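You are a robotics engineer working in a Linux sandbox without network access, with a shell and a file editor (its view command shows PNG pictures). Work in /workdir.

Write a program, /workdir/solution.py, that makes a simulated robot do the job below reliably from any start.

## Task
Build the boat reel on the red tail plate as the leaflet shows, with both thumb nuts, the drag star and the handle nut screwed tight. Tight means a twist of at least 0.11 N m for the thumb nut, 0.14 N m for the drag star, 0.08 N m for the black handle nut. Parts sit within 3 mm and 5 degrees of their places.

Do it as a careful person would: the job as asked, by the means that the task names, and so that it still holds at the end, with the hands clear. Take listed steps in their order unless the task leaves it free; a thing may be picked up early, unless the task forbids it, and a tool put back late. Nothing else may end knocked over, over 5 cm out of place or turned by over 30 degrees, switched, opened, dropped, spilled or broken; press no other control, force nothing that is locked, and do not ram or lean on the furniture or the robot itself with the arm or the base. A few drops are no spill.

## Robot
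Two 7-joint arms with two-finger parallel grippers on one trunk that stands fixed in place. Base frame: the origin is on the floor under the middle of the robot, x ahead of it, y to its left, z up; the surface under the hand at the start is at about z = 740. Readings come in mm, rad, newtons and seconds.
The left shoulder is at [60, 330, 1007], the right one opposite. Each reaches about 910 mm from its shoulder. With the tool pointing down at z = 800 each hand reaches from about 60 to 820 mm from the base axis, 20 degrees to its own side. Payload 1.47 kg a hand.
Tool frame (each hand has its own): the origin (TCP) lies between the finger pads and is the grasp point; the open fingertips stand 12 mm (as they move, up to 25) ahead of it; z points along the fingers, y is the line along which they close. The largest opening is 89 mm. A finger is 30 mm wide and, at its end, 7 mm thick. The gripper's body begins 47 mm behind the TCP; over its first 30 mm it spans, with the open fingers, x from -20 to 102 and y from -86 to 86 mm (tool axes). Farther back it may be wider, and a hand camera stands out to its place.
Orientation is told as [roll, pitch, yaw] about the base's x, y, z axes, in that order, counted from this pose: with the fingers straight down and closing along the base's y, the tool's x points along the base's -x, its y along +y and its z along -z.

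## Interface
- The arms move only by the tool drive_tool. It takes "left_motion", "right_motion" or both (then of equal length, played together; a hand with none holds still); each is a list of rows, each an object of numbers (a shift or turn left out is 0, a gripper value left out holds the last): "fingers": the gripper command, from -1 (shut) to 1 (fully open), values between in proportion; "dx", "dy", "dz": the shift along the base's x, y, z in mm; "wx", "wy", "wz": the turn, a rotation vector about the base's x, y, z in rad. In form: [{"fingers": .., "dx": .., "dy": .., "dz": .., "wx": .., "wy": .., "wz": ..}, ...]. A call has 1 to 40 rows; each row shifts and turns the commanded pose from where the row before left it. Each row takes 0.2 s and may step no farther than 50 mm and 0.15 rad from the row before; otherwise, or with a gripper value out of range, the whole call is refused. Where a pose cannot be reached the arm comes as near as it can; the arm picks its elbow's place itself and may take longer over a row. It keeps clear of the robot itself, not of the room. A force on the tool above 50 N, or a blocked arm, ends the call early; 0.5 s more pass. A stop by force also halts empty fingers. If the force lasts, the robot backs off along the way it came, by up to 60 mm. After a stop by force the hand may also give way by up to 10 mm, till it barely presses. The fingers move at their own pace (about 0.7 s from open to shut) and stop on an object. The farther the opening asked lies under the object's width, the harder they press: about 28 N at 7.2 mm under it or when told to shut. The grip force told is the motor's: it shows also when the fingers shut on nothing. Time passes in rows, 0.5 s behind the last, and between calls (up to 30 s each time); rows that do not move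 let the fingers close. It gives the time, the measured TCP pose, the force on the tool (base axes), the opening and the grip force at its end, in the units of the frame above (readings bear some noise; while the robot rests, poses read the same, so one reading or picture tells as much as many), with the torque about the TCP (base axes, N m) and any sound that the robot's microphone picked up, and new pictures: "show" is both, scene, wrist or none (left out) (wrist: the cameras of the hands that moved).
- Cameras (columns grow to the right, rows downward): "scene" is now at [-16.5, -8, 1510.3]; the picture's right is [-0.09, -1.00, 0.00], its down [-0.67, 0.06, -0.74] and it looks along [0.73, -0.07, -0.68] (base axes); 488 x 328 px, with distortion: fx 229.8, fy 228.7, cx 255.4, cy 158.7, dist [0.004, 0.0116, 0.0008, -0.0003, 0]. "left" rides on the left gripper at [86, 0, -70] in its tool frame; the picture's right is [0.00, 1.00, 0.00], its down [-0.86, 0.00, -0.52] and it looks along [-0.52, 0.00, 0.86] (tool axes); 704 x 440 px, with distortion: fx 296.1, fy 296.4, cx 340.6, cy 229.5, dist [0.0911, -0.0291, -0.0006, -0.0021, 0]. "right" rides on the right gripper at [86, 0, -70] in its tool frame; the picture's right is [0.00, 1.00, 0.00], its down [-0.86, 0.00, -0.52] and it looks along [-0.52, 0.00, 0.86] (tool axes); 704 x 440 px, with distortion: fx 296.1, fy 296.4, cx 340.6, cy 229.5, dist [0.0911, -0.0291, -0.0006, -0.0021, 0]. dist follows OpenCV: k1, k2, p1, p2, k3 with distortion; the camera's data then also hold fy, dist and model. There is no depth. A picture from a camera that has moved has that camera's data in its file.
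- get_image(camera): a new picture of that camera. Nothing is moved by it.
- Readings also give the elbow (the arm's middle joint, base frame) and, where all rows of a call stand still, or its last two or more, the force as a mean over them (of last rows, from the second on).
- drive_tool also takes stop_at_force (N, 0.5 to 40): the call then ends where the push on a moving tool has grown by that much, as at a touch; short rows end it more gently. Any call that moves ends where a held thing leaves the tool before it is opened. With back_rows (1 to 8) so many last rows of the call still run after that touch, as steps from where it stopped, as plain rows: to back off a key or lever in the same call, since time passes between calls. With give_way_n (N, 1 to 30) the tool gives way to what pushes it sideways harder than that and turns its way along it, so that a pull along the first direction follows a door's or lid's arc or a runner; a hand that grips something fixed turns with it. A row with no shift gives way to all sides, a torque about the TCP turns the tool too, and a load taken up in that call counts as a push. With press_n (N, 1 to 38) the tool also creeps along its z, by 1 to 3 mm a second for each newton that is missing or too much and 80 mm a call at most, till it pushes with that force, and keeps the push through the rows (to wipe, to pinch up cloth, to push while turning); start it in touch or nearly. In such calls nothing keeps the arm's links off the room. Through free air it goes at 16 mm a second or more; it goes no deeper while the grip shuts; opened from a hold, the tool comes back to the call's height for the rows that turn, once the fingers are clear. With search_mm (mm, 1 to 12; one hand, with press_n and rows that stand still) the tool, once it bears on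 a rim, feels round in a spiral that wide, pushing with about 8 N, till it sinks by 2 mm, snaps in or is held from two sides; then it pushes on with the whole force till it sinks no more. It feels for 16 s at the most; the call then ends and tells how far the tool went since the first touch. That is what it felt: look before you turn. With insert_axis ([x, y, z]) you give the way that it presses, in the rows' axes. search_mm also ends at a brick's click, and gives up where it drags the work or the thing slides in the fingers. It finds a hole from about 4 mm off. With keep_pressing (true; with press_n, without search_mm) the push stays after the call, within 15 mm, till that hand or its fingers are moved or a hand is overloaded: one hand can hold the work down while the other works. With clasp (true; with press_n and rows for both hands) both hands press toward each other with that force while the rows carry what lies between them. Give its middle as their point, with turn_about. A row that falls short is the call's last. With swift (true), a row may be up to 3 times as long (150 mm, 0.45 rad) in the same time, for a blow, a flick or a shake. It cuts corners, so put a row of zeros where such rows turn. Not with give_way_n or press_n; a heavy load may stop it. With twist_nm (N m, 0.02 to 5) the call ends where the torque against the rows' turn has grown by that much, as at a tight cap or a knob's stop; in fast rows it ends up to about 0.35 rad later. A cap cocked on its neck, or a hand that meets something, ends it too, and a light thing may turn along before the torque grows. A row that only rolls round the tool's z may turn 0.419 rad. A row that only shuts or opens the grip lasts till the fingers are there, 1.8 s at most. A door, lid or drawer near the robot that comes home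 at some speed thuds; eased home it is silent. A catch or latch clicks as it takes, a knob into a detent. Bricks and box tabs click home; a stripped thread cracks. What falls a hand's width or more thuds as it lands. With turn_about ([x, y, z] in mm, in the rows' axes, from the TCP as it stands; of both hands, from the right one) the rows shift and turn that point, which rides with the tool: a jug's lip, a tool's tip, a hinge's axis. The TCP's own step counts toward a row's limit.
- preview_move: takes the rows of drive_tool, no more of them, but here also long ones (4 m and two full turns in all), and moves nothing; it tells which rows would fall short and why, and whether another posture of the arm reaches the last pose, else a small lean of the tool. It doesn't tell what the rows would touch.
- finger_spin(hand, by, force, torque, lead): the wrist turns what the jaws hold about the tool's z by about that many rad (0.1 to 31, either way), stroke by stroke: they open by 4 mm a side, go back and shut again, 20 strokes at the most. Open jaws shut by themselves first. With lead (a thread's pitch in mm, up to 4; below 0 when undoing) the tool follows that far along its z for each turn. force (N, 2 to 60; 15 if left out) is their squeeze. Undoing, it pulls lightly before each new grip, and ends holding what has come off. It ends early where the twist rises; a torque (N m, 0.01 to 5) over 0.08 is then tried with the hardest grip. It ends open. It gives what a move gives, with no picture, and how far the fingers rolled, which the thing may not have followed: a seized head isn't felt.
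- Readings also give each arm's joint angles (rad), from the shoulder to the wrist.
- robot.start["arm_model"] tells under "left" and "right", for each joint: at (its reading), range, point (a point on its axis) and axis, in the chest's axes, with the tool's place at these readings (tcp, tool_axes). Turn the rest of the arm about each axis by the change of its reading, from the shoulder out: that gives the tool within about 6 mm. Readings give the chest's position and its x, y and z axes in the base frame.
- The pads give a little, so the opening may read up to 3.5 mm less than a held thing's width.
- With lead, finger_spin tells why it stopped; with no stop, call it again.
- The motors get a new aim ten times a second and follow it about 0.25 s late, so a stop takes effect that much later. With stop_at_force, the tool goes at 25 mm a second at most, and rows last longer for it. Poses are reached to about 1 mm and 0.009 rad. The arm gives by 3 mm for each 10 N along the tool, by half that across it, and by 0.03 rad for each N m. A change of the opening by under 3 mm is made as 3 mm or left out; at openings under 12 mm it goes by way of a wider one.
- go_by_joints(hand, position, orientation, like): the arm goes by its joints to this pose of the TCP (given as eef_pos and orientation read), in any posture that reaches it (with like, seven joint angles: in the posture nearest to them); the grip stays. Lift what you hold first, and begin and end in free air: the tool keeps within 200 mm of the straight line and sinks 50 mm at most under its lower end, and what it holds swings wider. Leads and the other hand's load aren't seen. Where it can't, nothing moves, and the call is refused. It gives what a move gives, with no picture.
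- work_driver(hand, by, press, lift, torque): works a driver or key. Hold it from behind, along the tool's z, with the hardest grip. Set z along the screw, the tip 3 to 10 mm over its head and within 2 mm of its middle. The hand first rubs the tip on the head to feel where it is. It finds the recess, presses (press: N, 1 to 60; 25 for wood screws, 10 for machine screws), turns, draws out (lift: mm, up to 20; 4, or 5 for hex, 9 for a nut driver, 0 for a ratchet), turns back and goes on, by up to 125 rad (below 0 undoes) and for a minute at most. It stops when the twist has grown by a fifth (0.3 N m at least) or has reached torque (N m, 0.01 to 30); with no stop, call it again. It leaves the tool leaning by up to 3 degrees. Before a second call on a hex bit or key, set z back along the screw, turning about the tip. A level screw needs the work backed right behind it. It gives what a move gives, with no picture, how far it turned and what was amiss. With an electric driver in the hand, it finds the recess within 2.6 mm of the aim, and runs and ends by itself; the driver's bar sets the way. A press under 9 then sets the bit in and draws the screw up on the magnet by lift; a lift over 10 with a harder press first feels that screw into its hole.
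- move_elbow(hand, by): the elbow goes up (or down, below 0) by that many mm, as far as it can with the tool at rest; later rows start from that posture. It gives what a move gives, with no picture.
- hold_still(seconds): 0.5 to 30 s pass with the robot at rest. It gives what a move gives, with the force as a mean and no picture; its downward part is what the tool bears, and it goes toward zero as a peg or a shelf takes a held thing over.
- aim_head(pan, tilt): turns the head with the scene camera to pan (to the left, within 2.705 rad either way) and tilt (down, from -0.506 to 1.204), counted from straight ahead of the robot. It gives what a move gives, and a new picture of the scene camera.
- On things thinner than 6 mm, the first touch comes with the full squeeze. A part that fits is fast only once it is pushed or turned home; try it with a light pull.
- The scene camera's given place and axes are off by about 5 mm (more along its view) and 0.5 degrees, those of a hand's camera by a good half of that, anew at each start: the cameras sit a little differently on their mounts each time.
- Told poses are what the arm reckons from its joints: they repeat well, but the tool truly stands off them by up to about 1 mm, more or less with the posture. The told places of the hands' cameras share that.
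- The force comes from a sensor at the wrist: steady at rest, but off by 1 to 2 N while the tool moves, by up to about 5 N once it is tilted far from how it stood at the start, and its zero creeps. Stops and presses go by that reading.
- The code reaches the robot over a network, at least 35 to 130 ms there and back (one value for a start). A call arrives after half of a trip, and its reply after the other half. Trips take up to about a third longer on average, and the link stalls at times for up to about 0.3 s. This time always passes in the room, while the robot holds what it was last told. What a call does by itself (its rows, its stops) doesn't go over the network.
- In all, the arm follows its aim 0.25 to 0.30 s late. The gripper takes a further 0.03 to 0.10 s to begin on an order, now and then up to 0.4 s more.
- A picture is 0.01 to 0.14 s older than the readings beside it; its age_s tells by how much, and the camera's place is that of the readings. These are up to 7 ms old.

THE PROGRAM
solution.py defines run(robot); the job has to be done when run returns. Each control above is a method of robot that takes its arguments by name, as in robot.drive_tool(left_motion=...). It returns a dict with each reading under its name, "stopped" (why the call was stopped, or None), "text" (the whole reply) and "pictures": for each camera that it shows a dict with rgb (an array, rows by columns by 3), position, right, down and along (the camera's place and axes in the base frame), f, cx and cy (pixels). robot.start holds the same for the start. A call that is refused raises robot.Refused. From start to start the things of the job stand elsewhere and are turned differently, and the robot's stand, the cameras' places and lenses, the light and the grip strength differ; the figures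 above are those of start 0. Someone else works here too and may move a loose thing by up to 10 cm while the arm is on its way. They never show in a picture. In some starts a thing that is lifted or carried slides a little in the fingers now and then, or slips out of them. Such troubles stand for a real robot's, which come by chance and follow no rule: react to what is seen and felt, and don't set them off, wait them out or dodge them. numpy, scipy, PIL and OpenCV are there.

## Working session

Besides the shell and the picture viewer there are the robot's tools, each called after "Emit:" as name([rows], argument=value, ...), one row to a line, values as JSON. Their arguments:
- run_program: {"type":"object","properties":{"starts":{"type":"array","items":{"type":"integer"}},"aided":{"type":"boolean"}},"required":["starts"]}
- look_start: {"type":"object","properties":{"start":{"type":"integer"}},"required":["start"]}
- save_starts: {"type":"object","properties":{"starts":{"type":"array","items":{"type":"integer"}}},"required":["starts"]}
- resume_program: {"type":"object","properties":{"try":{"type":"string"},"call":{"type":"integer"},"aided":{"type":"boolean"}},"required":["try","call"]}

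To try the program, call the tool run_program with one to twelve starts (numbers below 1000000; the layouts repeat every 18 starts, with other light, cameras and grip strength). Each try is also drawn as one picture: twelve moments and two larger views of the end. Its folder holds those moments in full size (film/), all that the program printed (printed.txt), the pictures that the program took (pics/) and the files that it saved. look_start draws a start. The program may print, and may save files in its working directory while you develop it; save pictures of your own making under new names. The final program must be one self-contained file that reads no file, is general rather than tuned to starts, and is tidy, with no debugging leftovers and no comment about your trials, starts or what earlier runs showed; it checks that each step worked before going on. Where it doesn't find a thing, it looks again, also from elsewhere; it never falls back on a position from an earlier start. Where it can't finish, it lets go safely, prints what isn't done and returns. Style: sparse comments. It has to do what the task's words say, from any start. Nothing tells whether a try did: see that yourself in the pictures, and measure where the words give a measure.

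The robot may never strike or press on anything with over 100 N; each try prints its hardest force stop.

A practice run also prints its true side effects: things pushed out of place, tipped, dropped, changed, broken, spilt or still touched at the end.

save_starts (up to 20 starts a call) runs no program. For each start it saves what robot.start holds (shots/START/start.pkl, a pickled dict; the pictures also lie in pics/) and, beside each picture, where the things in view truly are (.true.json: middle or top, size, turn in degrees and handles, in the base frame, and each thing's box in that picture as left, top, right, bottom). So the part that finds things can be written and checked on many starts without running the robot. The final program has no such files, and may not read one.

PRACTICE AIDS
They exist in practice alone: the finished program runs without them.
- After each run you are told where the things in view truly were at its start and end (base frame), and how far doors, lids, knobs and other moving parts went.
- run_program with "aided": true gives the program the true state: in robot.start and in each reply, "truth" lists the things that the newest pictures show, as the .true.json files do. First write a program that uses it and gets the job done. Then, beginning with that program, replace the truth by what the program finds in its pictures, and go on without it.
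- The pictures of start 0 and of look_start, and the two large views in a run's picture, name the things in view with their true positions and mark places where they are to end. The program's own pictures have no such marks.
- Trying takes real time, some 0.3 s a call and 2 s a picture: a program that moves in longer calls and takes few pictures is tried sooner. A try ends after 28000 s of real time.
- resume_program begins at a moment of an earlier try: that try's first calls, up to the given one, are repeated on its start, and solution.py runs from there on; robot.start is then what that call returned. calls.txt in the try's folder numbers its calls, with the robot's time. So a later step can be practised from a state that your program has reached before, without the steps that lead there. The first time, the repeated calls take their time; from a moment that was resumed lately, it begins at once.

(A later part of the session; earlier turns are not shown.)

```bash
cd /workdir; ls; wc -l src/*.py; cat src/a_geometry.py src/b_models.py
```

```text
alltrue.txt
dev
pics
runs
shots
solution.py
src
start0
v
  207 src/a_geometry.py
   91 src/b_models.py
  204 src/c_vision.py
  227 src/d_finding.py
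  165 src/e_arms.py
  245 src/f_plans.py
 1139 total
"""Builds the boat reel on its tail plate with two arms, guided by the hand cameras and by touch."""
import copy
import itertools
from functools import cached_property

import cv2
import numpy as np
from numpy import pi
from numpy.linalg import inv, norm
from scipy.spatial.transform import Rotation

TABLE = 740.0
BOARD = 12.0
UP = np.array([0.0, 0.0, 1.0])


# ---------------------------------------------------------------- poses

def pose(place=(0, 0, 0), axes=np.eye(3)):
    T = np.eye(4)
    T[:3, :3], T[:3, 3] = axes, place
    return T


def shift(x=0.0, y=0.0, z=0.0):
    return pose((x, y, z))


def turn(x=0.0, y=0.0, z=0.0):
    return pose(axes=cv2.Rodrigues(np.array([x, y, z], float))[0])


def apply(T, points):
    return np.asarray(points) @ T[:3, :3].T + T[:3, 3]


def turn_of(T):
    return Rotation.from_matrix(T[:3, :3]).as_rotvec()


def twist_of(T):
    return np.r_[T[:3, 3], turn_of(T)]


def from_twist(twist):
    return shift(*twist[:3]) @ turn(*twist[3:])


def about(point, T):
    return shift(*point) @ T @ shift(*-np.asarray(point))


def yaw_of(T):
    return np.arctan2(T[1, 0], T[0, 0])


def tilt_of(T):
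    return np.arccos(np.clip(T[2, 2], -1, 1))


def wrap(angle):
    return (angle + pi) % (2 * pi) - pi


def ramp(x, zero, one):
    return np.clip((x - zero) / (one - zero), 0, 1)


def unit(v):
    return v / np.maximum(norm(v, axis=-1, keepdims=True), 1e-9)


# ---------------------------------------------------------------- shapes

STEEL, BRASS, BLACK, RED, CREAM, SLATE, PINE, HOLE = COLOURS = range(8)
DIRECTIONS = np.array([[np.sqrt(1 - z * z) * np.cos(2.4 * i), np.sqrt(1 - z * z) * np.sin(2.4 * i), z]
                       for i, z in enumerate(np.linspace(-0.99, 0.99, 120))])


class Prism:
    """A convex outline (anticlockwise) drawn out from z0 to z1."""

    def __init__(self, outline, z0, z1, colour, T=np.eye(4)):
        a = np.array(outline, float)
        b = np.roll(a, -1, 0)
        n = len(a)
        along = np.c_[unit(b - a), np.zeros(n)]
        out = np.cross(along, UP)
        heights = np.linspace(z0, z1, int((z1 - z0) / 2) + 3)[1:-1]
        edges, skin = [], []
        for i in range(n):
            length = norm(b[i] - a[i])
            count = max(1, round(length / 2))
            for u in (np.arange(count) + 0.5) / count:
                x, y = a[i] + u * (b[i] - a[i])
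                edges += [[(x, y, z0), along[i], out[i], -UP], [(x, y, z1), along[i], out[i], UP]]
                skin += [[x, y, z, *out[i], length / count * (z1 - z0) / len(heights)] for z in heights]
            edges += [[(*a[i], z), UP, out[i - 1], out[i]] for z in heights]
        step = np.clip(np.ptp(a, axis=0).min() / 6, 1, 3)
        grid = np.mgrid[a[:, 0].min() + step / 2:a[:, 0].max():step, a[:, 1].min() + step / 2:a[:, 1].max():step]
        grid = grid.reshape(2, -1).T
        limits = (out[:, :2] * a).sum(1)
        for x, y in grid[(grid @ out[:, :2].T < limits).all(1)]:
            skin += [[x, y, z0, 0, 0, -1, step ** 2], [x, y, z1, 0, 0, 1, step ** 2]]
        R = T[:3, :3]
        skin = np.array(skin)
        self.colour = colour
        self.corners = apply(T, np.r_[np.c_[a, np.full(n, z0)], np.c_[a, np.full(n, z1)]])
        self.normals = np.r_[out, [UP, -UP]] @ R.T
        self.limits = np.r_[limits, z1, -z0] + self.normals @ T[:3, 3]
        self.edges = np.array(edges) @ R.T
        self.edges[:, 0] += T[:3, 3]
        self.skin = np.c_[apply(T, skin[:, :3]), skin[:, 3:6] @ R.T, skin[:, 6]]

    def holds(self, points):
        return (points @ self.normals.T < self.limits).all(1)


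def rod(x, y, diameter, z0, z1, colour):
    n = 2 * int(7 + diameter / 4)
    angles = np.arange(n) * 2 * pi / n
    radius = diameter / (1 + np.cos(pi / n))
    return Prism(np.c_[x + radius * np.cos(angles), y + radius * np.sin(angles)], z0, z1, colour)


def bore(x, y, diameter, z0, z1):
    return rod(x, y, diameter, z0 - 0.05, z1 + 0.05, HOLE)


def block(x0, x1, y0, y1, z0, z1, colour):
    return Prism([(x0, y0), (x1, y0), (x1, y1), (x0, y1)], z0, z1, colour)


class Shape:
    """A union of prisms, with samples of its edges (point, direction, two face normals) and of its skin."""

    def __init__(self, *prisms):
        self.prisms = prisms
        self.normals = np.concatenate([p.normals for p in prisms]).astype(np.float32)
        self.limits = np.concatenate([p.limits for p in prisms]).astype(np.float32)
        self.firsts = np.cumsum([0] + [len(p.limits) for p in prisms[:-1]])
        self.colours = np.array([p.colour for p in prisms])
        self.corners = np.concatenate([p.corners for p in prisms if p.colour != HOLE])
        self.centre = (self.corners.min(0) + self.corners.max(0)) / 2
        self.radius = norm(self.corners - self.centre, axis=1).max()
        edges, skin, owners = [], [], []
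        for i, p in enumerate(prisms):
            e, s = p.edges, p.skin
            across = 0.2 * (e[:, 2] - e[:, 3])
            for q in prisms:
                if q is not p:
                    buried = q.holds(e[:, 0] + 0.02 * (e[:, 2] + e[:, 3]))
                    if q.colour == p.colour:
                        buried |= q.holds(e[:, 0] + across) | q.holds(e[:, 0] - across)
                    e, across = e[~buried], across[~buried]
                    s = s[~q.holds(s[:, :3] + (0.02 if prisms.index(q) > i else -0.02) * s[:, 3:6])]
            edges.append(e)
            owners.append(np.full(len(e), i))
            skin.append(np.c_[s, np.full(len(s), p.colour)])
        mix = np.random.default_rng(0).permutation
        order = mix(sum(map(len, edges)))
        self.edges, self.owners = np.concatenate(edges)[order], np.concatenate(owners)[order]
        self.skin = mix(np.concatenate(skin))
        self.mouths = []
        for p in prisms:
            low, high = p.corners.min(0), p.corners.max(0)
            for z, side in [(low[2], -1), (high[2], 1)] * (p.colour == HOLE):
                middle = np.r_[(low + high)[:2] / 2, z]
                if not any(q.holds(middle[None])[0] for q in prisms if q is not p):
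                    self.mouths.append((middle, (high - low)[0] / 2, side))

    @cached_property
    def cloud(self):
        """Points all over the shape, to keep clear of."""
        points = np.r_[self.edges[:, 0], self.skin[:, :3]]
        cells = np.round(points / (10 if self.radius > 200 else 2))
        return points[np.unique(cells, axis=0, return_index=True)[1]]

    @cached_property
    def patches(self):
        """An even spread of skin samples, and the area that each shows toward each of DIRECTIONS."""
        skin = self.skin[(self.skin[:, 7] != HOLE) | (abs(self.skin[:, 5]) > 0.5)]
        keys = np.c_[skin[:, :3], 0.3 * self.radius * skin[:, 3:6], 99 * (skin[:, 7] == HOLE)]
        gap, owner, chosen = np.full(len(skin), np.inf), np.zeros(len(skin), int), []
        for k in range(220):
            distance = norm(keys - keys[gap.argmax()], axis=1)
            owner[distance < gap], gap = k, np.minimum(gap, distance)
        for k in np.unique(owner):
            group = np.flatnonzero(owner == k)
            chosen.append(group[norm(keys[group] - keys[group].mean(0), axis=1).argmin()])
        area = np.bincount(owner, skin[:, 6] * np.where(skin[:, 7] == HOLE, 3, 1))[owner[chosen]]
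        seen = [self.cast(np.eye(4), eye, skin[chosen, :3] - eye)[0] > 0.999 for eye in 1000 * DIRECTIONS]
        return skin[chosen].astype(np.float32), (np.array(seen) * area).astype(np.float32)

    def cast(self, T, eye, rays):
        """Where each ray (as a share of its length) first meets the shape, and the colour there."""
        depth, colour = np.full(len(rays), np.inf), np.full(len(rays), -1)
        eye, rays = apply(inv(T), eye), rays @ T[:3, :3]
        near = norm(np.cross(unit(rays), self.centre - eye), axis=1) < self.radius
        if near.any():
            rate = self.normals @ rays[near].T.astype(np.float32) + np.float32(1e-9)
            t = (self.limits - self.normals @ eye.astype(np.float32))[:, None] / rate
            enter = np.maximum.reduceat(np.where(rate < 0, t, -np.inf), self.firsts)
            leave = np.minimum.reduceat(np.where(rate > 0, t, np.inf), self.firsts)
            enter[(enter > leave) | (enter < 0)] = np.inf
            depth[near], colour[near] = enter.min(0), self.colours[enter.argmin(0)]
        return depth, np.where(np.isinf(depth), -1, colour)

# ---------------------------------------------------------------- the kit, in mm, each part as it sits in the reel

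STUDS = [(-39.0, 0.0), (39.0, 0.0)]
FOOT_RODS = [(-18.0, 34.6), (18.0, 34.6)]
SHAFT = (0.0, -23.0)

JIG = Shape(block(-69.7, 69.7, -69.7, 69.7, 0.5, 11.4, SLATE),
            *[rod(s * x, y, 9.3, 11.4, 22.7, CREAM) for x, y in [(37.2, 37.4), (45.4, -26.1), (11.6, -54.8)]
              for s in (-1, 1)])
TAIL = Shape(rod(0, 0, 94, 2, 13.6, RED), block(-5.9, 5.9, -58.8, -46, 2, 9, STEEL),
             rod(0, -40, 11, 13.6, 57.6, STEEL), rod(0, 0, 4.3, 13.6, 75.6, STEEL),
             *[rod(*p, 4.5, 13.6, 89.4, STEEL) for p in STUDS], *[rod(*p, 4.3, 13.6, 65, STEEL) for p in FOOT_RODS])
SPOOL = Shape(rod(0, 0, 58.4, 0.5, 2, STEEL), rod(0, 0, 50.6, 2, 40.5, BRASS), rod(0, 0, 58.4, 40.5, 42, STEEL),
              bore(0, 0, 7, 0.5, 42))
FOOT = Shape(rod(-18, 0, 10.6, 0, 44, STEEL), rod(18, 0, 10.6, 0, 44, STEEL), block(-17, 17, 4, 8.5, 4, 40, STEEL),
             Prism([(-38, 18), (-28, 14.8), (-12, 13), (12, 13), (28, 14.8), (38, 18),
                    (38, 26), (28, 29.2), (12, 31), (-12, 31), (-28, 29.2), (-38, 26)], -11.5, -8.5, STEEL, turn(x=pi / 2)),
             bore(-18, 0, 5.1, 0, 44), bore(18, 0, 5.1, 0, 44))
PILLAR = Shape(rod(0, 0, 11.8, 0, 43.7, STEEL), bore(0, 0, 5.1, 0, 43.7))
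BRIDGE = Shape(rod(0, 0, 94, 0.8, 3.6, STEEL), rod(*SHAFT, 7.5, 3.6, 48, STEEL), rod(*SHAFT, 5.5, 48, 69, STEEL),
               *[bore(*p, 4.8, 0.8, 3.6) for p in [(0, 0)] + STUDS + FOOT_RODS])
PINION = Shape(rod(0, 0, 13.4, 0, 12, STEEL), bore(0, 0, 4.8, 0, 12))
GEAR = Shape(rod(0, 0, 31.6, 0, 8, BRASS), bore(0, 0, 8, 0, 8))
WASHER = Shape(rod(0, 0, 26.8, 0.3, 2.6, BLACK), bore(0, 0, 8, 0.3, 2.6))
SPACER = Shape(rod(0, 0, 24.2, 0, 2, BRASS), rod(0, 0, 14.2, 2, 21, BRASS), bore(0, 0, 8, 0, 21))
COVER = Shape(rod(0, 0, 93.6, 0, 19.6, RED), rod(*SHAFT, 24.3, 19.6, 28.5, RED), rod(0, 3.7, 16.4, 19.6, 30, STEEL),
              bore(*SHAFT, 15, 0, 28.5), *[bore(*p, 4.8, 0, 19.6) for p in STUDS])
THUMB_NUT = Shape(rod(0, 0, 17.6, 0, 9.5, BRASS), bore(0, 0, 4.9, 0, 9.5))
STAR = Shape(*[Prism([(0, -5.5), (27.5, -2.9), (27.5, 2.9), (0, 5.5)], 0.3, 8.7, STEEL, turn(z=0.4 * pi * k))
               for k in range(5)], rod(0, 0, 18.6, 0.3, 8.7, STEEL), bore(0, 0, 8, 0.3, 8.7))
CRANK = Shape(rod(0, 0, 16, 0, 10.4, STEEL), rod(28, 0, 18, 0, 11, STEEL), block(-55, 28, -5.2, 5.2, 0, 4.6, STEEL),
              rod(-51, 0, 17, 6, 33.5, CREAM), bore(0, 0, 6, 0, 10.4))
CAP_NUT = Shape(rod(0, 0, 17.3, 0, 12, BLACK), rod(0, 0, 12.5, 12, 14.8, BLACK), bore(0, 0, 5.8, 0, 5))
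STAND = Shape(JIG.prisms[0], rod(0, 0, 94, 14, 25.6, RED))
LEAFLET = Shape(Prism([(-76, 0), (76, 0), (0, 265)], -210, 210, CREAM, turn(x=pi / 2)))
LEAFLET_ROOM = Shape(Prism([(-81, 0), (95, 0), (10, 300), (-5, 300)], -216, 216, CREAM, turn(x=pi / 2)))


def plank(pegs, top):
    return Shape(block(-100, 100, -135, 135, 0, BOARD, PINE), *[rod(*p, 4.5, BOARD, top, PINE) for p in pegs])


PLANKS = {1: plank([(47, -19), (47, -85), (-32, 93), (-70, 93), (-70, 27), (-68, -13)], 36),
          -1: plank([(58, -15), (-68, 53), (-68, -3), (-68, -53), (-68, -103)], 23)}


class Part:
    """A part, its seat on the tail plate and the line along its z where the pads may bear."""

    def __init__(self, name, shape, seat, tip, grip, width, closing=None, spins=0, flips=False, thread=None):
        self.name, self.shape, self.seat = name, shape, shift(*seat)
        self.tip = tip              # height of the rod's tip that it goes over
        self.grip = grip            # x, y, lowest z, highest z
        self.width = width
        self.closing = closing      # directions that it may be gripped along; None for any
        self.spins = spins          # how many turns about z look alike; 0 for all
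        self.flips = flips          # whether either end may be up
        self.thread = thread        # pitch, and the twist to leave it with
        self.blind = len(shape.mouths) == 1
        self.slack = 3 if spins == 5 else 12     # how far off the pads' middle the grip line may lie
        self.settles = 0 if spins == 1 else np.degrees(np.arctan2(width / 2, shape.centre[2])) * 0.6
        self.flip = about(shape.centre, turn(y=pi))
        self.pose = None

    def alike(self, A, B):
        """Whether two poses are much the same but for the part's symmetries."""
        if norm(apply(A, self.shape.centre) - apply(B, self.shape.centre)) > 5:
            return False
        T = inv(A) @ B
        if self.flips and T[2, 2] < 0:
            T = T @ self.flip
        return tilt_of(T) < 0.3 and (not self.spins or abs(wrap(yaw_of(T) * self.spins)) < 0.3 * self.spins)


def kit():
    star_sides = pi / 2 + pi / 5 * np.arange(10)
    return [Part("spool", SPOOL, (0, 0, 14), 76, (0, 0, 34, 42), 58, flips=True),
            Part("foot", FOOT, (0, 34.6, 14), 65, (0, 0, 0, 44), 46.6, [0, pi], 1, True),
            *[Part("pillar", PILLAR, (*p, 14), 90, (0, 0, 0, 44), 12, flips=True) for p in STUDS[::-1]],
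            Part("bridge plate", BRIDGE, (0, 0, 58), 90, (*SHAFT, 8, 46), 7.5, spins=1),
            Part("pinion", PINION, (0, 0, 62), 76, (0, 0, 0, 12), 13.4, flips=True),
            Part("main gear", GEAR, (*SHAFT, 62), 127, (0, 0, 0, 8), 32, flips=True),
            Part("drag washer", WASHER, (*SHAFT, 70), 127, (0, 0, 0, 3), 27, flips=True),
            Part("spacer", SPACER, (*SHAFT, 73), 127, (0, 0, 5, 21), 14.2),
            Part("side cover", COVER, (0, 0, 62), 127, (*SHAFT, 20, 29), 24.5, spins=1),
            *[Part("thumb nut", THUMB_NUT, (*p, 82), 90, (0, 0, 0, 9.5), 18, flips=True, thread=(0.75, 0.14))
              for p in STUDS[::-1]],
            Part("drag star", STAR, (*SHAFT, 94), 127, (0, 0, 0, 9), 54, star_sides, 5, True, (1.2, 0.2)),
            Part("crank", CRANK, (*SHAFT, 106), 127, (0, 0, 2, 11), 16, [pi / 2, -pi / 2], 1),
            Part("handle nut", CAP_NUT, (*SHAFT, 117), 127, (0, 0, 0, 12), 17.6, thread=(1.0, 0.12))]
```

```bash
cd /workdir; cat src/c_vision.py src/d_finding.py
```

```text
# ---------------------------------------------------------------- seeing

def tip_of(opening):
    """How far the fingertips stand ahead of the TCP."""
    return np.interp(opening, [0, 13, 21.4, 34.3, 43.9, 56.1, 66.7, 77.9, 88.8],
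                     [24.3, 25, 25, 24.5, 23.6, 21.8, 19.4, 16.2, 12.3])


FINGER = Shape(block(-15, 15, 0, 7, -40, 0, BLACK), block(-11, 11, 7, 13.5, -42, -6, BLACK),
               block(-19, 19, 2, 24, -56, -36, BLACK), block(-19, 19, 10, 50, -80, -46, BLACK))


def fingers_at(tool, opening):
    return [(FINGER, tool @ turn(z=a) @ shift(0, opening / 2, tip_of(opening))) for a in (0, pi)]


class Camera:
    """A hand camera: straightens its pictures and keeps the correction to its told place."""

    def __init__(self, picture):
        self.size = picture["rgb"].shape[1::-1]
        self.told_focal = np.array([picture["f"], picture["fy"]])
        self.middle = np.array([picture["cx"], picture["cy"]])
        K = np.array([[picture["f"], 0, picture["cx"]], [0, picture["fy"], picture["cy"]], [0, 0, 1]])
        self.maps = cv2.initUndistortRectifyMap(K, np.array(picture["dist"]), None, K, self.size, cv2.CV_32FC1)
        self.valid = cv2.erode(cv2.remap(np.ones(self.size[::-1], np.uint8), *self.maps, cv2.INTER_NEAREST),
                               np.ones((7, 7)), borderValue=0) > 0
        self.fix, self.white = np.zeros(7), np.zeros(3)

    def balance(self, views):
        """Sets the white point by the bare wood of the table's near side."""
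        spots = np.mgrid[350:500:10, -500:500:10, TABLE:TABLE + 1].reshape(3, -1).T
        wood = [sample(v.rgb, v.project(spots[v.shows(spots)])[:, None])[:, 0] for v in views]
        tones = np.log(np.concatenate(wood) + 6.0)
        light = tones.mean(1, keepdims=True)
        self.white = np.median(tones - light, axis=0) + np.median(light) - [0.24, 0, -0.245]


class View:
    def __init__(self, camera, picture, tool, opening):
        self.camera, self.tool, self.fingers = camera, tool, fingers_at(tool, opening)
        straight = cv2.remap(picture["rgb"], *camera.maps, cv2.INTER_CUBIC, borderMode=cv2.BORDER_REPLICATE)
        self.rgb = cv2.GaussianBlur(straight, None, 0.6)
        self.told = pose(picture["position"], np.array([picture["right"], picture["down"], picture["along"]]).T)
        self.place()

    def place(self):
        self.pose = self.told @ from_twist(self.camera.fix[:6])
        self.eye = self.pose[:3, 3]
        self.focal = self.camera.told_focal * (1 + self.camera.fix[6])

    def project(self, points):
        c = (points - self.eye) @ self.pose[:3, :3]
        return c[..., :2] / np.maximum(c[..., 2:], 1) * self.focal + self.camera.middle

    def rays(self, pixels):
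        return np.c_[(pixels - self.camera.middle) / self.focal, np.ones(len(pixels))] @ self.pose[:3, :3].T

    def shows(self, points, blockers=()):
        u, v = np.clip(self.project(points), 0, np.array(self.camera.size) - 1).astype(int).T
        seen = self.camera.valid[v, u]
        for shape, T in [*self.fingers, *blockers]:
            rays = points[seen] - self.eye
            seen[seen] = shape.cast(T, self.eye, rays)[0] > 1 - 0.7 / norm(rays, axis=1)
        return seen

    @cached_property
    def colours(self):
        """How well each pixel matches each colour, from -100 to 100."""
        r, g, b = cv2.split(np.log(self.rgb + np.float32(6)) - self.camera.white.astype(np.float32))
        red, blue, light = r - g, b - g, (r + g + b) / 3
        warmth, hue = (red - blue) / 2, (red + blue) / 2
        tint = np.hypot(warmth, 1.5 * hue)
        dip = cv2.morphologyEx(light, cv2.MORPH_BLACKHAT, np.ones((9, 9)))
        match = {STEEL: ramp(tint, 0.15, 0.08) * ramp(light, -0.7, -0.3),
                 BRASS: ramp(blue, -0.45, -0.62),
                 BLACK: ramp(tint + 0.05 * np.maximum(light, -0.7), 0.15, 0.1) * ramp(light, 0.25, -0.05),
                 RED: ramp(hue, 0.04, 0.1),
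                 CREAM: ramp(warmth, 0.19, 0.13) * ramp(abs(hue), 0.09, 0.05) * ramp(light, -0.5, -0.1),
                 SLATE: ramp(warmth, 0.03, -0.03) * ramp(light, 0.6, 0.3),
                 PINE: ramp(hue, -0.015, -0.05) * ramp(blue, -0.62, -0.45),
                 HOLE: 0.5 + 0.5 * np.maximum(ramp(light, -1.2, -1.8), ramp(dip, 0.3, 0.8))}
        return np.dstack([(200 * match[c] - 100).astype(np.int8) for c in COLOURS])

    def cover(self, things, margin=2):
        """The pixels taken up by these things."""
        mask = np.zeros(self.rgb.shape[:2], np.uint8)
        for shape, T in things:
            for prism in shape.prisms:
                outline = np.clip(self.project(apply(T, prism.corners)), -20000, 20000)
                cv2.fillConvexPoly(mask, cv2.convexHull(np.rint(outline).astype(np.int32)), 1)
        return cv2.dilate(mask, np.ones((2 * margin + 1,) * 2)) > 0


def sample(image, pixels):
    return cv2.remap(image, pixels.astype(np.float32), None, cv2.INTER_LINEAR, borderMode=cv2.BORDER_REPLICATE)


class Trace:
    """The visible edges of a shape in one view, with the picture's contrast along a short line across each."""

    def __init__(self, view, shape, T, blockers, reach):
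        eye = apply(inv(T), view.eye)
        point, along, n1, n2 = shape.edges.transpose(1, 0, 2)
        sight = unit(eye - point)
        f1, f2 = (n1 * sight).sum(1), (n2 * sight).sum(1)
        outline = (f1 > 0) != (f2 > 0)
        chosen = np.flatnonzero(outline | (f1 > 0.1) & (f2 > 0.1) & ((n1 * n2).sum(1) < 0.5))
        chosen = chosen[:500]
        points = apply(T, point[chosen])
        pixels = view.project(points)
        step = view.project(points + 0.1 * along[chosen] @ T[:3, :3].T) - pixels
        normals = unit(step[:, ::-1] * [1, -1])
        self.count = len(chosen)
        seen = view.shows(points, [(shape, T), *blockers])
        if seen.any():
            depth = (points[seen] - view.eye) @ view.pose[:3, 2]
            beside = [view.eye + view.rays(pixels[seen] + s * normals[seen]) * depth[:, None] for s in (-3, 3)]
            seen[seen] = view.shows(beside[0], blockers) & view.shows(beside[1], blockers)
        self.view, self.index = view, chosen[seen]
        self.points, self.pixels, self.normals = points[seen], pixels[seen], normals[seen]
        self.span = np.minimum(norm(step[seen], axis=1) * 20 / 3, 1)
        self.offsets = np.arange(-reach, reach + 0.1, 0.5)
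        self.contrast = np.zeros((0, len(self.offsets)))
        if seen.any():
            lines = self.pixels[:, None] + np.arange(-reach - 0.5, reach + 0.6, 0.5)[:, None] * self.normals[:, None]
            side = self.normals[:, None, ::-1] * [1, -1]
            tones = np.log(sum(sample(view.rgb, lines + s * side) / 3 for s in (-1, 0, 1)) + 25)
            change = tones[:, 2:] - tones[:, :-2]
            grey = change.mean(2, keepdims=True)
            self.contrast = np.sqrt(grey[..., 0] ** 2 + 4 * ((change - grey) ** 2).sum(2))

    def slopes(self, frame):
        """How far each edge moves in the picture per twist of the shape in this frame."""
        view = self.view
        c = (self.points - view.eye) @ view.pose[:3, :3]
        g = self.normals * view.focal / c[:, 2:]
        g = np.c_[g, -(g * c[:, :2]).sum(1) / c[:, 2]] @ view.pose[:3, :3].T @ frame[:3, :3]
        return np.c_[g, np.cross(apply(inv(frame), self.points), g)]

    def pull(self, moved, blur):
        """Where the nearby contrast draws each edge, and how much that is to be trusted."""
        power = self.contrast ** 2
        peak = np.zeros_like(power)
        peak[:, 1:-1] = power[:, 1:-1] * (power[:, 1:-1] >= np.maximum(power[:, 2:], power[:, :-2]))
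        bend = np.zeros_like(power)
        bend[:, 1:-1] = (power[:, 2:] - power[:, :-2]) / (2 * power[:, 1:-1] - power[:, 2:] - power[:, :-2] + 1e-9) / 4
        at = self.offsets + np.clip(bend, -0.25, 0.25)
        weight = peak / (peak + 0.012) * np.exp(-0.5 * ((at - moved[:, None]) / blur) ** 2)
        total = weight.sum(1)
        return (weight * at).sum(1) / (total + 1e-9), total / (total + 0.3) * self.span


def refine(shape, T, views, spread, blockers=(), reaches=(6, 3, 3), frame=None):
    """Moves a shape onto its edges in the views; spread is its uncertainty along and about the frame's axes."""
    if frame is None:
        frame = shift(*apply(T, shape.centre))
    local, prior = inv(frame) @ T, np.diag(1 / np.square(spread))
    for reach in reaches:
        traces = [t for t in (Trace(v, shape, frame @ local, blockers, reach + 2) for v in views) if len(t.index)]
        if not traces:
            break
        slopes = [t.slopes(frame) for t in traces]
        J = np.concatenate(slopes)
        so_far, step = twist_of(local @ inv(T) @ frame), np.zeros(6)
        for blur in np.linspace(reach / 2, max(reach / 4, 0.9), 5):
            target, weight = np.concatenate([t.pull(s @ step, blur) for t, s in zip(traces, slopes)], axis=1)
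            weight *= 0.5
            step = np.linalg.solve(J.T @ (J * weight[:, None]) + prior, J.T @ (weight * target) - prior @ so_far)
        local = from_twist(step) @ local
    return frame @ local


def calibrate(views, things):
    """Finds each camera's true seat from views of the same things, given as (shape, pose, spread)."""
    cameras = list(dict.fromkeys(v.camera for v in views))
    spread = np.r_[np.tile([3, 3, 3, 0.008, 0.008, 0.008, 0.01], len(cameras)), np.ravel([t[2] for t in things])]
    state = np.r_[np.ravel([c.fix for c in cameras]), np.zeros(6 * len(things))]
    first, prior = 7 * len(cameras), np.diag(spread ** -2.0)
    for reach in (14, 10, 7, 5, 3, 3, 0):
        poses = [T @ from_twist(x) for (_, T, _), x in zip(things, state[first:].reshape(-1, 6))]
        for camera, fix in zip(cameras, state[:first].reshape(-1, 7)):
            camera.fix = fix.copy()
        for view in views:
            view.place()
        if not reach:
            return poses
        placed = [(t[0], T) for t, T in zip(things, poses)]
        traces, slopes = [], []
        for view, (i, (shape, T)) in itertools.product(views, enumerate(placed)):
            trace = Trace(view, shape, T, placed[:i] + placed[i + 1:], reach + 2)
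            J, k = np.zeros((len(trace.index), len(state))), 7 * cameras.index(view.camera)
            J[:, k:k + 6] = -trace.slopes(view.pose)
            J[:, k + 6] = ((trace.pixels - view.camera.middle) * trace.normals).sum(1)
            J[:, first + 6 * i:first + 6 * i + 6] = trace.slopes(T)
            traces.append(trace)
            slopes.append(J)
        J, step = np.concatenate(slopes), np.zeros(len(state))
        for blur in np.linspace(reach / 2, max(reach / 4, 1.2), 6):
            target, weight = np.concatenate([t.pull(s @ step, blur) for t, s in zip(traces, slopes)], axis=1)
            weight *= 0.1
            step = np.linalg.solve(J.T @ (J * weight[:, None]) + prior, J.T @ (weight * target) - prior @ state)
        state += step

# ---------------------------------------------------------------- finding

class Sight:
    """Views of a place, less the pixels that lie off the working area or that known things account for."""

    def __init__(self, views, area, things=()):
        self.views, self.area, self.things, self.free = list(views), area, [], []
        for view in views:
            rays = view.rays(np.mgrid[:view.camera.size[1]:4, :view.camera.size[0]:4].reshape(2, -1)[::-1].T + 1.5)
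            ground = view.eye + rays * ((TABLE - view.eye[2]) / np.minimum(rays[:, 2:], -1e-3))
            inside = ((ground[:, :2] > area[0]) & (ground[:, :2] < area[1])).all(1)
            inside = cv2.resize(inside.reshape(-1, view.camera.size[0] // 4).astype(np.uint8), view.camera.size) > 0
            self.free.append(view.camera.valid & inside & ~view.cover(view.fingers, 4))
        self.explain(*things)

    def explain(self, *things):
        self.things += things
        self.free = [free & ~view.cover(things) for view, free in zip(self.views, self.free)]

    def of(self, point, radius, count=4):
        """The few views that show this place best, as (view, free pixels)."""
        ring = point + radius * DIRECTIONS
        ranked = []
        for view, free in zip(self.views, self.free):
            u, v = np.clip(view.project(ring), 0, np.array(view.camera.size) - 1).astype(int).T
            if free[v, u].mean() > 0.25:
                ranked.append((free[v, u].mean() / norm(view.eye - point), view, free))
        return [r[1:] for r in sorted(ranked, key=lambda r: -r[0])[:count]]

    def blobs(self, colour):
        """Unexplained patches of a colour, as (area in mm2, view, pixels), the largest first."""
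        found = []
        for view, free in zip(self.views, self.free):
            mask = ((view.colours[..., colour] > 40) & free).astype(np.uint8)
            mask = cv2.morphologyEx(mask, cv2.MORPH_OPEN, np.ones((2, 2)))
            _, labels, stats, middles = cv2.connectedComponentsWithStats(mask)
            for k in np.flatnonzero(stats[1:, 4] > 30) + 1:
                depth = (TABLE + 20 - view.eye[2]) / view.rays(middles[k:k + 1])[0, 2]
                pixels = np.argwhere(labels == k)[::1 + stats[k, 4] // 400, ::-1]
                found.append((stats[k, 4] * (depth / view.focal[0]) ** 2, view, pixels))
        return sorted(found, key=lambda blob: -blob[0])


def guesses(view, pixels, count, rng):
    """Places in space behind some of these pixels."""
    middle = pixels.mean(0)
    picked = middle + (pixels[rng.integers(len(pixels), size=count)] - middle) * rng.uniform(0, 1, (count, 1))
    rays = view.rays(picked + rng.normal(size=(count, 2)) * 2)
    return view.eye + rays * ((TABLE + rng.uniform(4, 45, (count, 1)) - view.eye[2]) / rays[:, 2:])


def attitudes(count, lean, rng):
    """Random attitudes that lean by no more than this angle."""
    angles = rng.uniform(-pi, pi, (count, 3))
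    angles[:, 1] = np.arccos(rng.uniform(np.cos(lean), 1, count))
    return Rotation.from_euler("zyz", angles).as_matrix()


def colour_fit(shape, axes, places, shown):
    """For many poses: the area whose colour fits less that which doesn't, and the whole area that is judged."""
    patches, areas = shape.patches
    points = np.c_[patches[:, :3] - shape.centre, np.ones(len(patches))].astype(np.float32).T
    normals, colour = patches[:, 3:6].T, patches[:, 7].astype(np.int32)
    rising = axes[:, 2].astype(np.float32) @ normals
    score, whole = np.zeros(len(axes)), np.zeros(len(axes))
    for view, free in shown:
        width, height = view.camera.size
        lens = np.array([[view.focal[0], 0, view.camera.middle[0] + 0.5],
                         [0, view.focal[1], view.camera.middle[1] + 0.5], [0, 0, 1]]) @ view.pose[:3, :3].T
        offsets = places - view.eye
        matrices = (lens @ np.concatenate([axes, offsets[..., None]], axis=2)).astype(np.float32)
        u, v, w = matrices.transpose(1, 0, 2) @ points
        w = np.maximum(w, 1)
        pixel = np.clip(v / w, 0, height - 1).astype(np.int32) * width + np.clip(u / w, 0, width - 1).astype(np.int32)
        toward = -unit(offsets).astype(np.float32)
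        local = np.einsum("nij,ni->nj", axes, toward).astype(np.float32)
        facing = local @ normals
        weight = np.maximum(facing, 0) * areas[(local @ DIRECTIONS.T).argmax(1)] * free.take(pixel)
        # Steel shows its own colour only where it mirrors the room rather than the table.
        weight *= np.where(colour == STEEL, ramp(2 * facing * rising - toward[:, 2:], -0.2, 0.2), np.float32(1))
        score += (weight * view.colours.take(pixel * len(COLOURS) + colour)).sum(1) / 100
        whole += weight @ (colour != HOLE)
    return score, whole


def hole_fit(shape, axes, places, views):
    """For many poses: how much darker than their rims those holes look that face a camera."""
    ring = np.array([[np.cos(a), np.sin(a), 0] for a in np.arange(8) * pi / 4])
    score = np.zeros(len(axes))
    for (middle, radius, side), view in itertools.product(shape.mouths, views):
        spots = np.r_[0.4 * radius * ring, (radius + 2) * ring] + middle - shape.centre
        spots = spots @ axes.transpose(0, 2, 1) + places[:, None]
        light = np.log(sample(view.rgb, view.project(spots)).mean(2) + 6)
        depth = np.sort(light[:, 8:], axis=1)[:, 1] - light[:, :8].mean(1)
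        facing = side * (axes[:, :, 2] * unit(view.eye - places)).sum(1)
        score += ramp(facing, 0.15, 0.4) * (np.clip(depth, 0, 0.8) - 0.2) * view.shows(spots[:, 0])
    return score


def edge_fit(shape, T, views, blockers=()):
    """The share of a shape's visible edges that the pictures bear out, and how many were looked at."""
    hits, count = 0.0, 0.0
    for view in views:
        trace = Trace(view, shape, T, blockers, 3)
        hits += trace.pull(np.zeros(len(trace.index)), 0.9)[1].sum()
        count += 0.77 * trace.span.sum()
    return hits / (count + 3), count


def search(shape, shown, places, lean, rng, chains=14):
    """The poses that fit the colours best, grown from guesses at the shape's middle; the best first."""
    corners = (shape.corners - shape.centre)[::1 + len(shape.corners) // 100]
    freedom, brood = (np.ones(3), 40) if lean else (UP, 24)

    def judge(axes, places):
        lowest = (axes[:, 2] @ corners.T).min(1)
        places[:, 2] = np.clip(places[:, 2], TABLE - 1 - lowest, TABLE + 21 - lowest)
        return colour_fit(shape, axes, places, shown)[0]

    axes, places = attitudes(len(places), lean, rng), places.copy()
    scores = judge(axes, places)
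    best = np.argsort(-scores)[:chains]
    for stride in (0.3, 0.25, 0.2, 0.15, 0.11, 0.08, 0.06, 0.04, 0.03):
        jolt = rng.normal(size=(2, brood * len(best), 3)) * rng.uniform(0, stride, (2, brood * len(best), 1))
        jolt[:, ::brood] = 0
        axes = Rotation.from_rotvec(1.5 * jolt[0] * freedom).as_matrix() @ np.repeat(axes[best], brood, 0)
        places = np.repeat(places[best], brood, 0) + jolt[1] * (shape.radius + 10)
        scores = judge(axes, places)
        best = scores.reshape(-1, brood).argmax(1) + brood * np.arange(len(best))
        best = best[np.argsort(-scores[best])[:max(chains // 2, len(best) - 1)]]
    return [pose(places[i], axes[i]) @ shift(*-shape.centre) for i in best if scores[i] > 0]


def level(shape, T, height=None):
    """The same pose stood upright, with its foot at this height."""
    T = about(apply(T, shape.centre), turn(*unit(np.cross(T[:3, 2], UP)) * tilt_of(T))) @ T
    return T if height is None else shift(z=height - T[2, 3]) @ T


def find_fixture(shape, colour, sight, rng, side=0):
    """The pose of a large thing that stands on the table, from the largest patches of its colour."""
    places = [guesses(view, pixels, 500, rng) for area, view, pixels in sight.blobs(colour) if area > 1500]
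    places = [p for p in places if side * (p[:, 1].mean() - np.mean(sight.area, 0)[1]) >= 0][:3]
    if not places:
        return None
    places = np.concatenate(places) + rng.normal(size=(500 * len(places), 3)) * shape.radius / 5
    shown = sight.of(np.median(places, 0), shape.radius / 2, 8)
    for T in search(shape, shown, places, 0, rng)[:1]:
        T = refine(shape, level(shape, T, TABLE), [view for view, _ in shown], [20, 20, 0.1, 1e-4, 1e-4, 0.2],
                   sight.things, (14, 8, 4, 3))
        return T if abs(yaw_of(T)) < pi / 2 else T @ turn(z=pi)


class Match:
    """A pose of a part, drawn onto the edges in the views, with how well it accounts for them."""

    def __init__(self, part, T, shown, blockers, reaches=(5, 3)):
        shape, views = part.shape, [view for view, _ in shown]
        self.upright = tilt_of(T) < 0.01
        lean = 1e-4 if self.upright else 0.1
        spin = 0.1 if part.spins else lean
        T = refine(shape, T, views, [2, 2, 2, lean, lean, spin], blockers, reaches)
        for height in (TABLE, TABLE + BOARD):
            if self.upright and abs(T[2, 3] - height) < 4:
                T = refine(shape, level(shape, T, height), views, [2, 2, 0.01, lean, lean, spin], blockers, (3,))
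        if part.flips and T[2, 2] < 0:
            T = T @ part.flip
        self.part, self.pose, self.middle = part, T, apply(T, shape.centre)
        score, whole = colour_fit(shape, T[None, :3, :3], self.middle[None], shown)
        self.score, self.fill = score[0] / len(views), score[0] / (whole[0] + 5)
        self.holes = hole_fit(shape, T[None, :3, :3], self.middle[None], views)[0]
        self.edges, self.seen = edge_fit(shape, T, views, blockers)
        self.merit = max(self.score, 1) ** 0.5 * self.edges * (1.2 if self.upright else 1)
        if part.blind:
            self.merit *= np.exp(np.clip(self.holes, -1, 1) / 2)
        self.sound = self.fill > 0.3 and self.edges > 0.45


def matches(part, shown, places, blockers, rng, each=1):
    """The best few upright, leaning and other poses of a part at these places."""
    found, shape, views = [], part.shape, [view for view, _ in shown]
    for lean, share in ((0, 0.3), (0.8, 0.4), (pi, 1)):
        kept = []
        for T in search(shape, shown, places[:int(share * len(places))], lean, rng):
            if len(kept) < each and not any(part.alike(T, other) for other in kept):
                kept.append(T)
        for T in kept:
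            match = Match(part, T, shown, blockers)
            if part.spins == 1 and norm(shape.centre[:2]) < 1:
                turns = Rotation.from_rotvec(np.arange(0, 2 * pi, 0.025)[:, None] * UP).as_matrix()
                match = Match(part, by_holes(shape, match.pose[:3, :3] @ turns, match.middle, views, rng), shown, blockers)
            found.append(match)
    if part.blind and found:
        middle = max(found, key=lambda m: m.merit).middle
        found.append(Match(part, by_holes(shape, attitudes(4000, pi, rng), middle, views, rng), shown, blockers, (2,)))
    return sorted(found, key=lambda m: -m.merit)


def by_holes(shape, axes, middle, views, rng):
    """Of these attitudes about a known middle, the one that puts the holes on dark spots."""
    places = middle + rng.normal(size=(len(axes), 3)) * 0.3
    best = hole_fit(shape, axes, places, views).argmax()
    return pose(places[best], axes[best]) @ shift(*-shape.centre)


def identify(parts, sight, rng, log=None):
    """Gives these parts their poses, accounting for the largest patches of colour first."""
    blobs = [(*blob, colour) for colour in (RED, BRASS, STEEL, BLACK) for blob in sight.blobs(colour)]
    tried = []
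    for _, view, pixels, colour in sorted(blobs, key=lambda blob: -blob[0]):
        free = sight.free[sight.views.index(view)][pixels[:, 1], pixels[:, 0]]
        kinds = {p.name: p for p in parts if p.pose is None and colour in p.shape.colours}
        if free.mean() < 0.4 or free.sum() < 30 or not kinds:
            continue
        places = guesses(view, pixels[free], 2000, rng)
        middle = np.median(places, 0)
        shown = sight.of(middle, 20)
        if sum(norm(middle - other) < 20 for other in tried) >= 3 or len(shown) < 2:
            continue
        tried.append(middle)
        found = [m for part in kinds.values() for m in matches(part, shown, places, sight.things, rng)]
        if log: log(_, colour, middle, len(shown), sorted(found, key=lambda m: -m.merit))
        best = max((m for m in found if m.sound), key=lambda m: m.merit, default=None)
        if best:
            best.part.pose = best.pose
            sight.explain((best.part.shape, best.pose))
```

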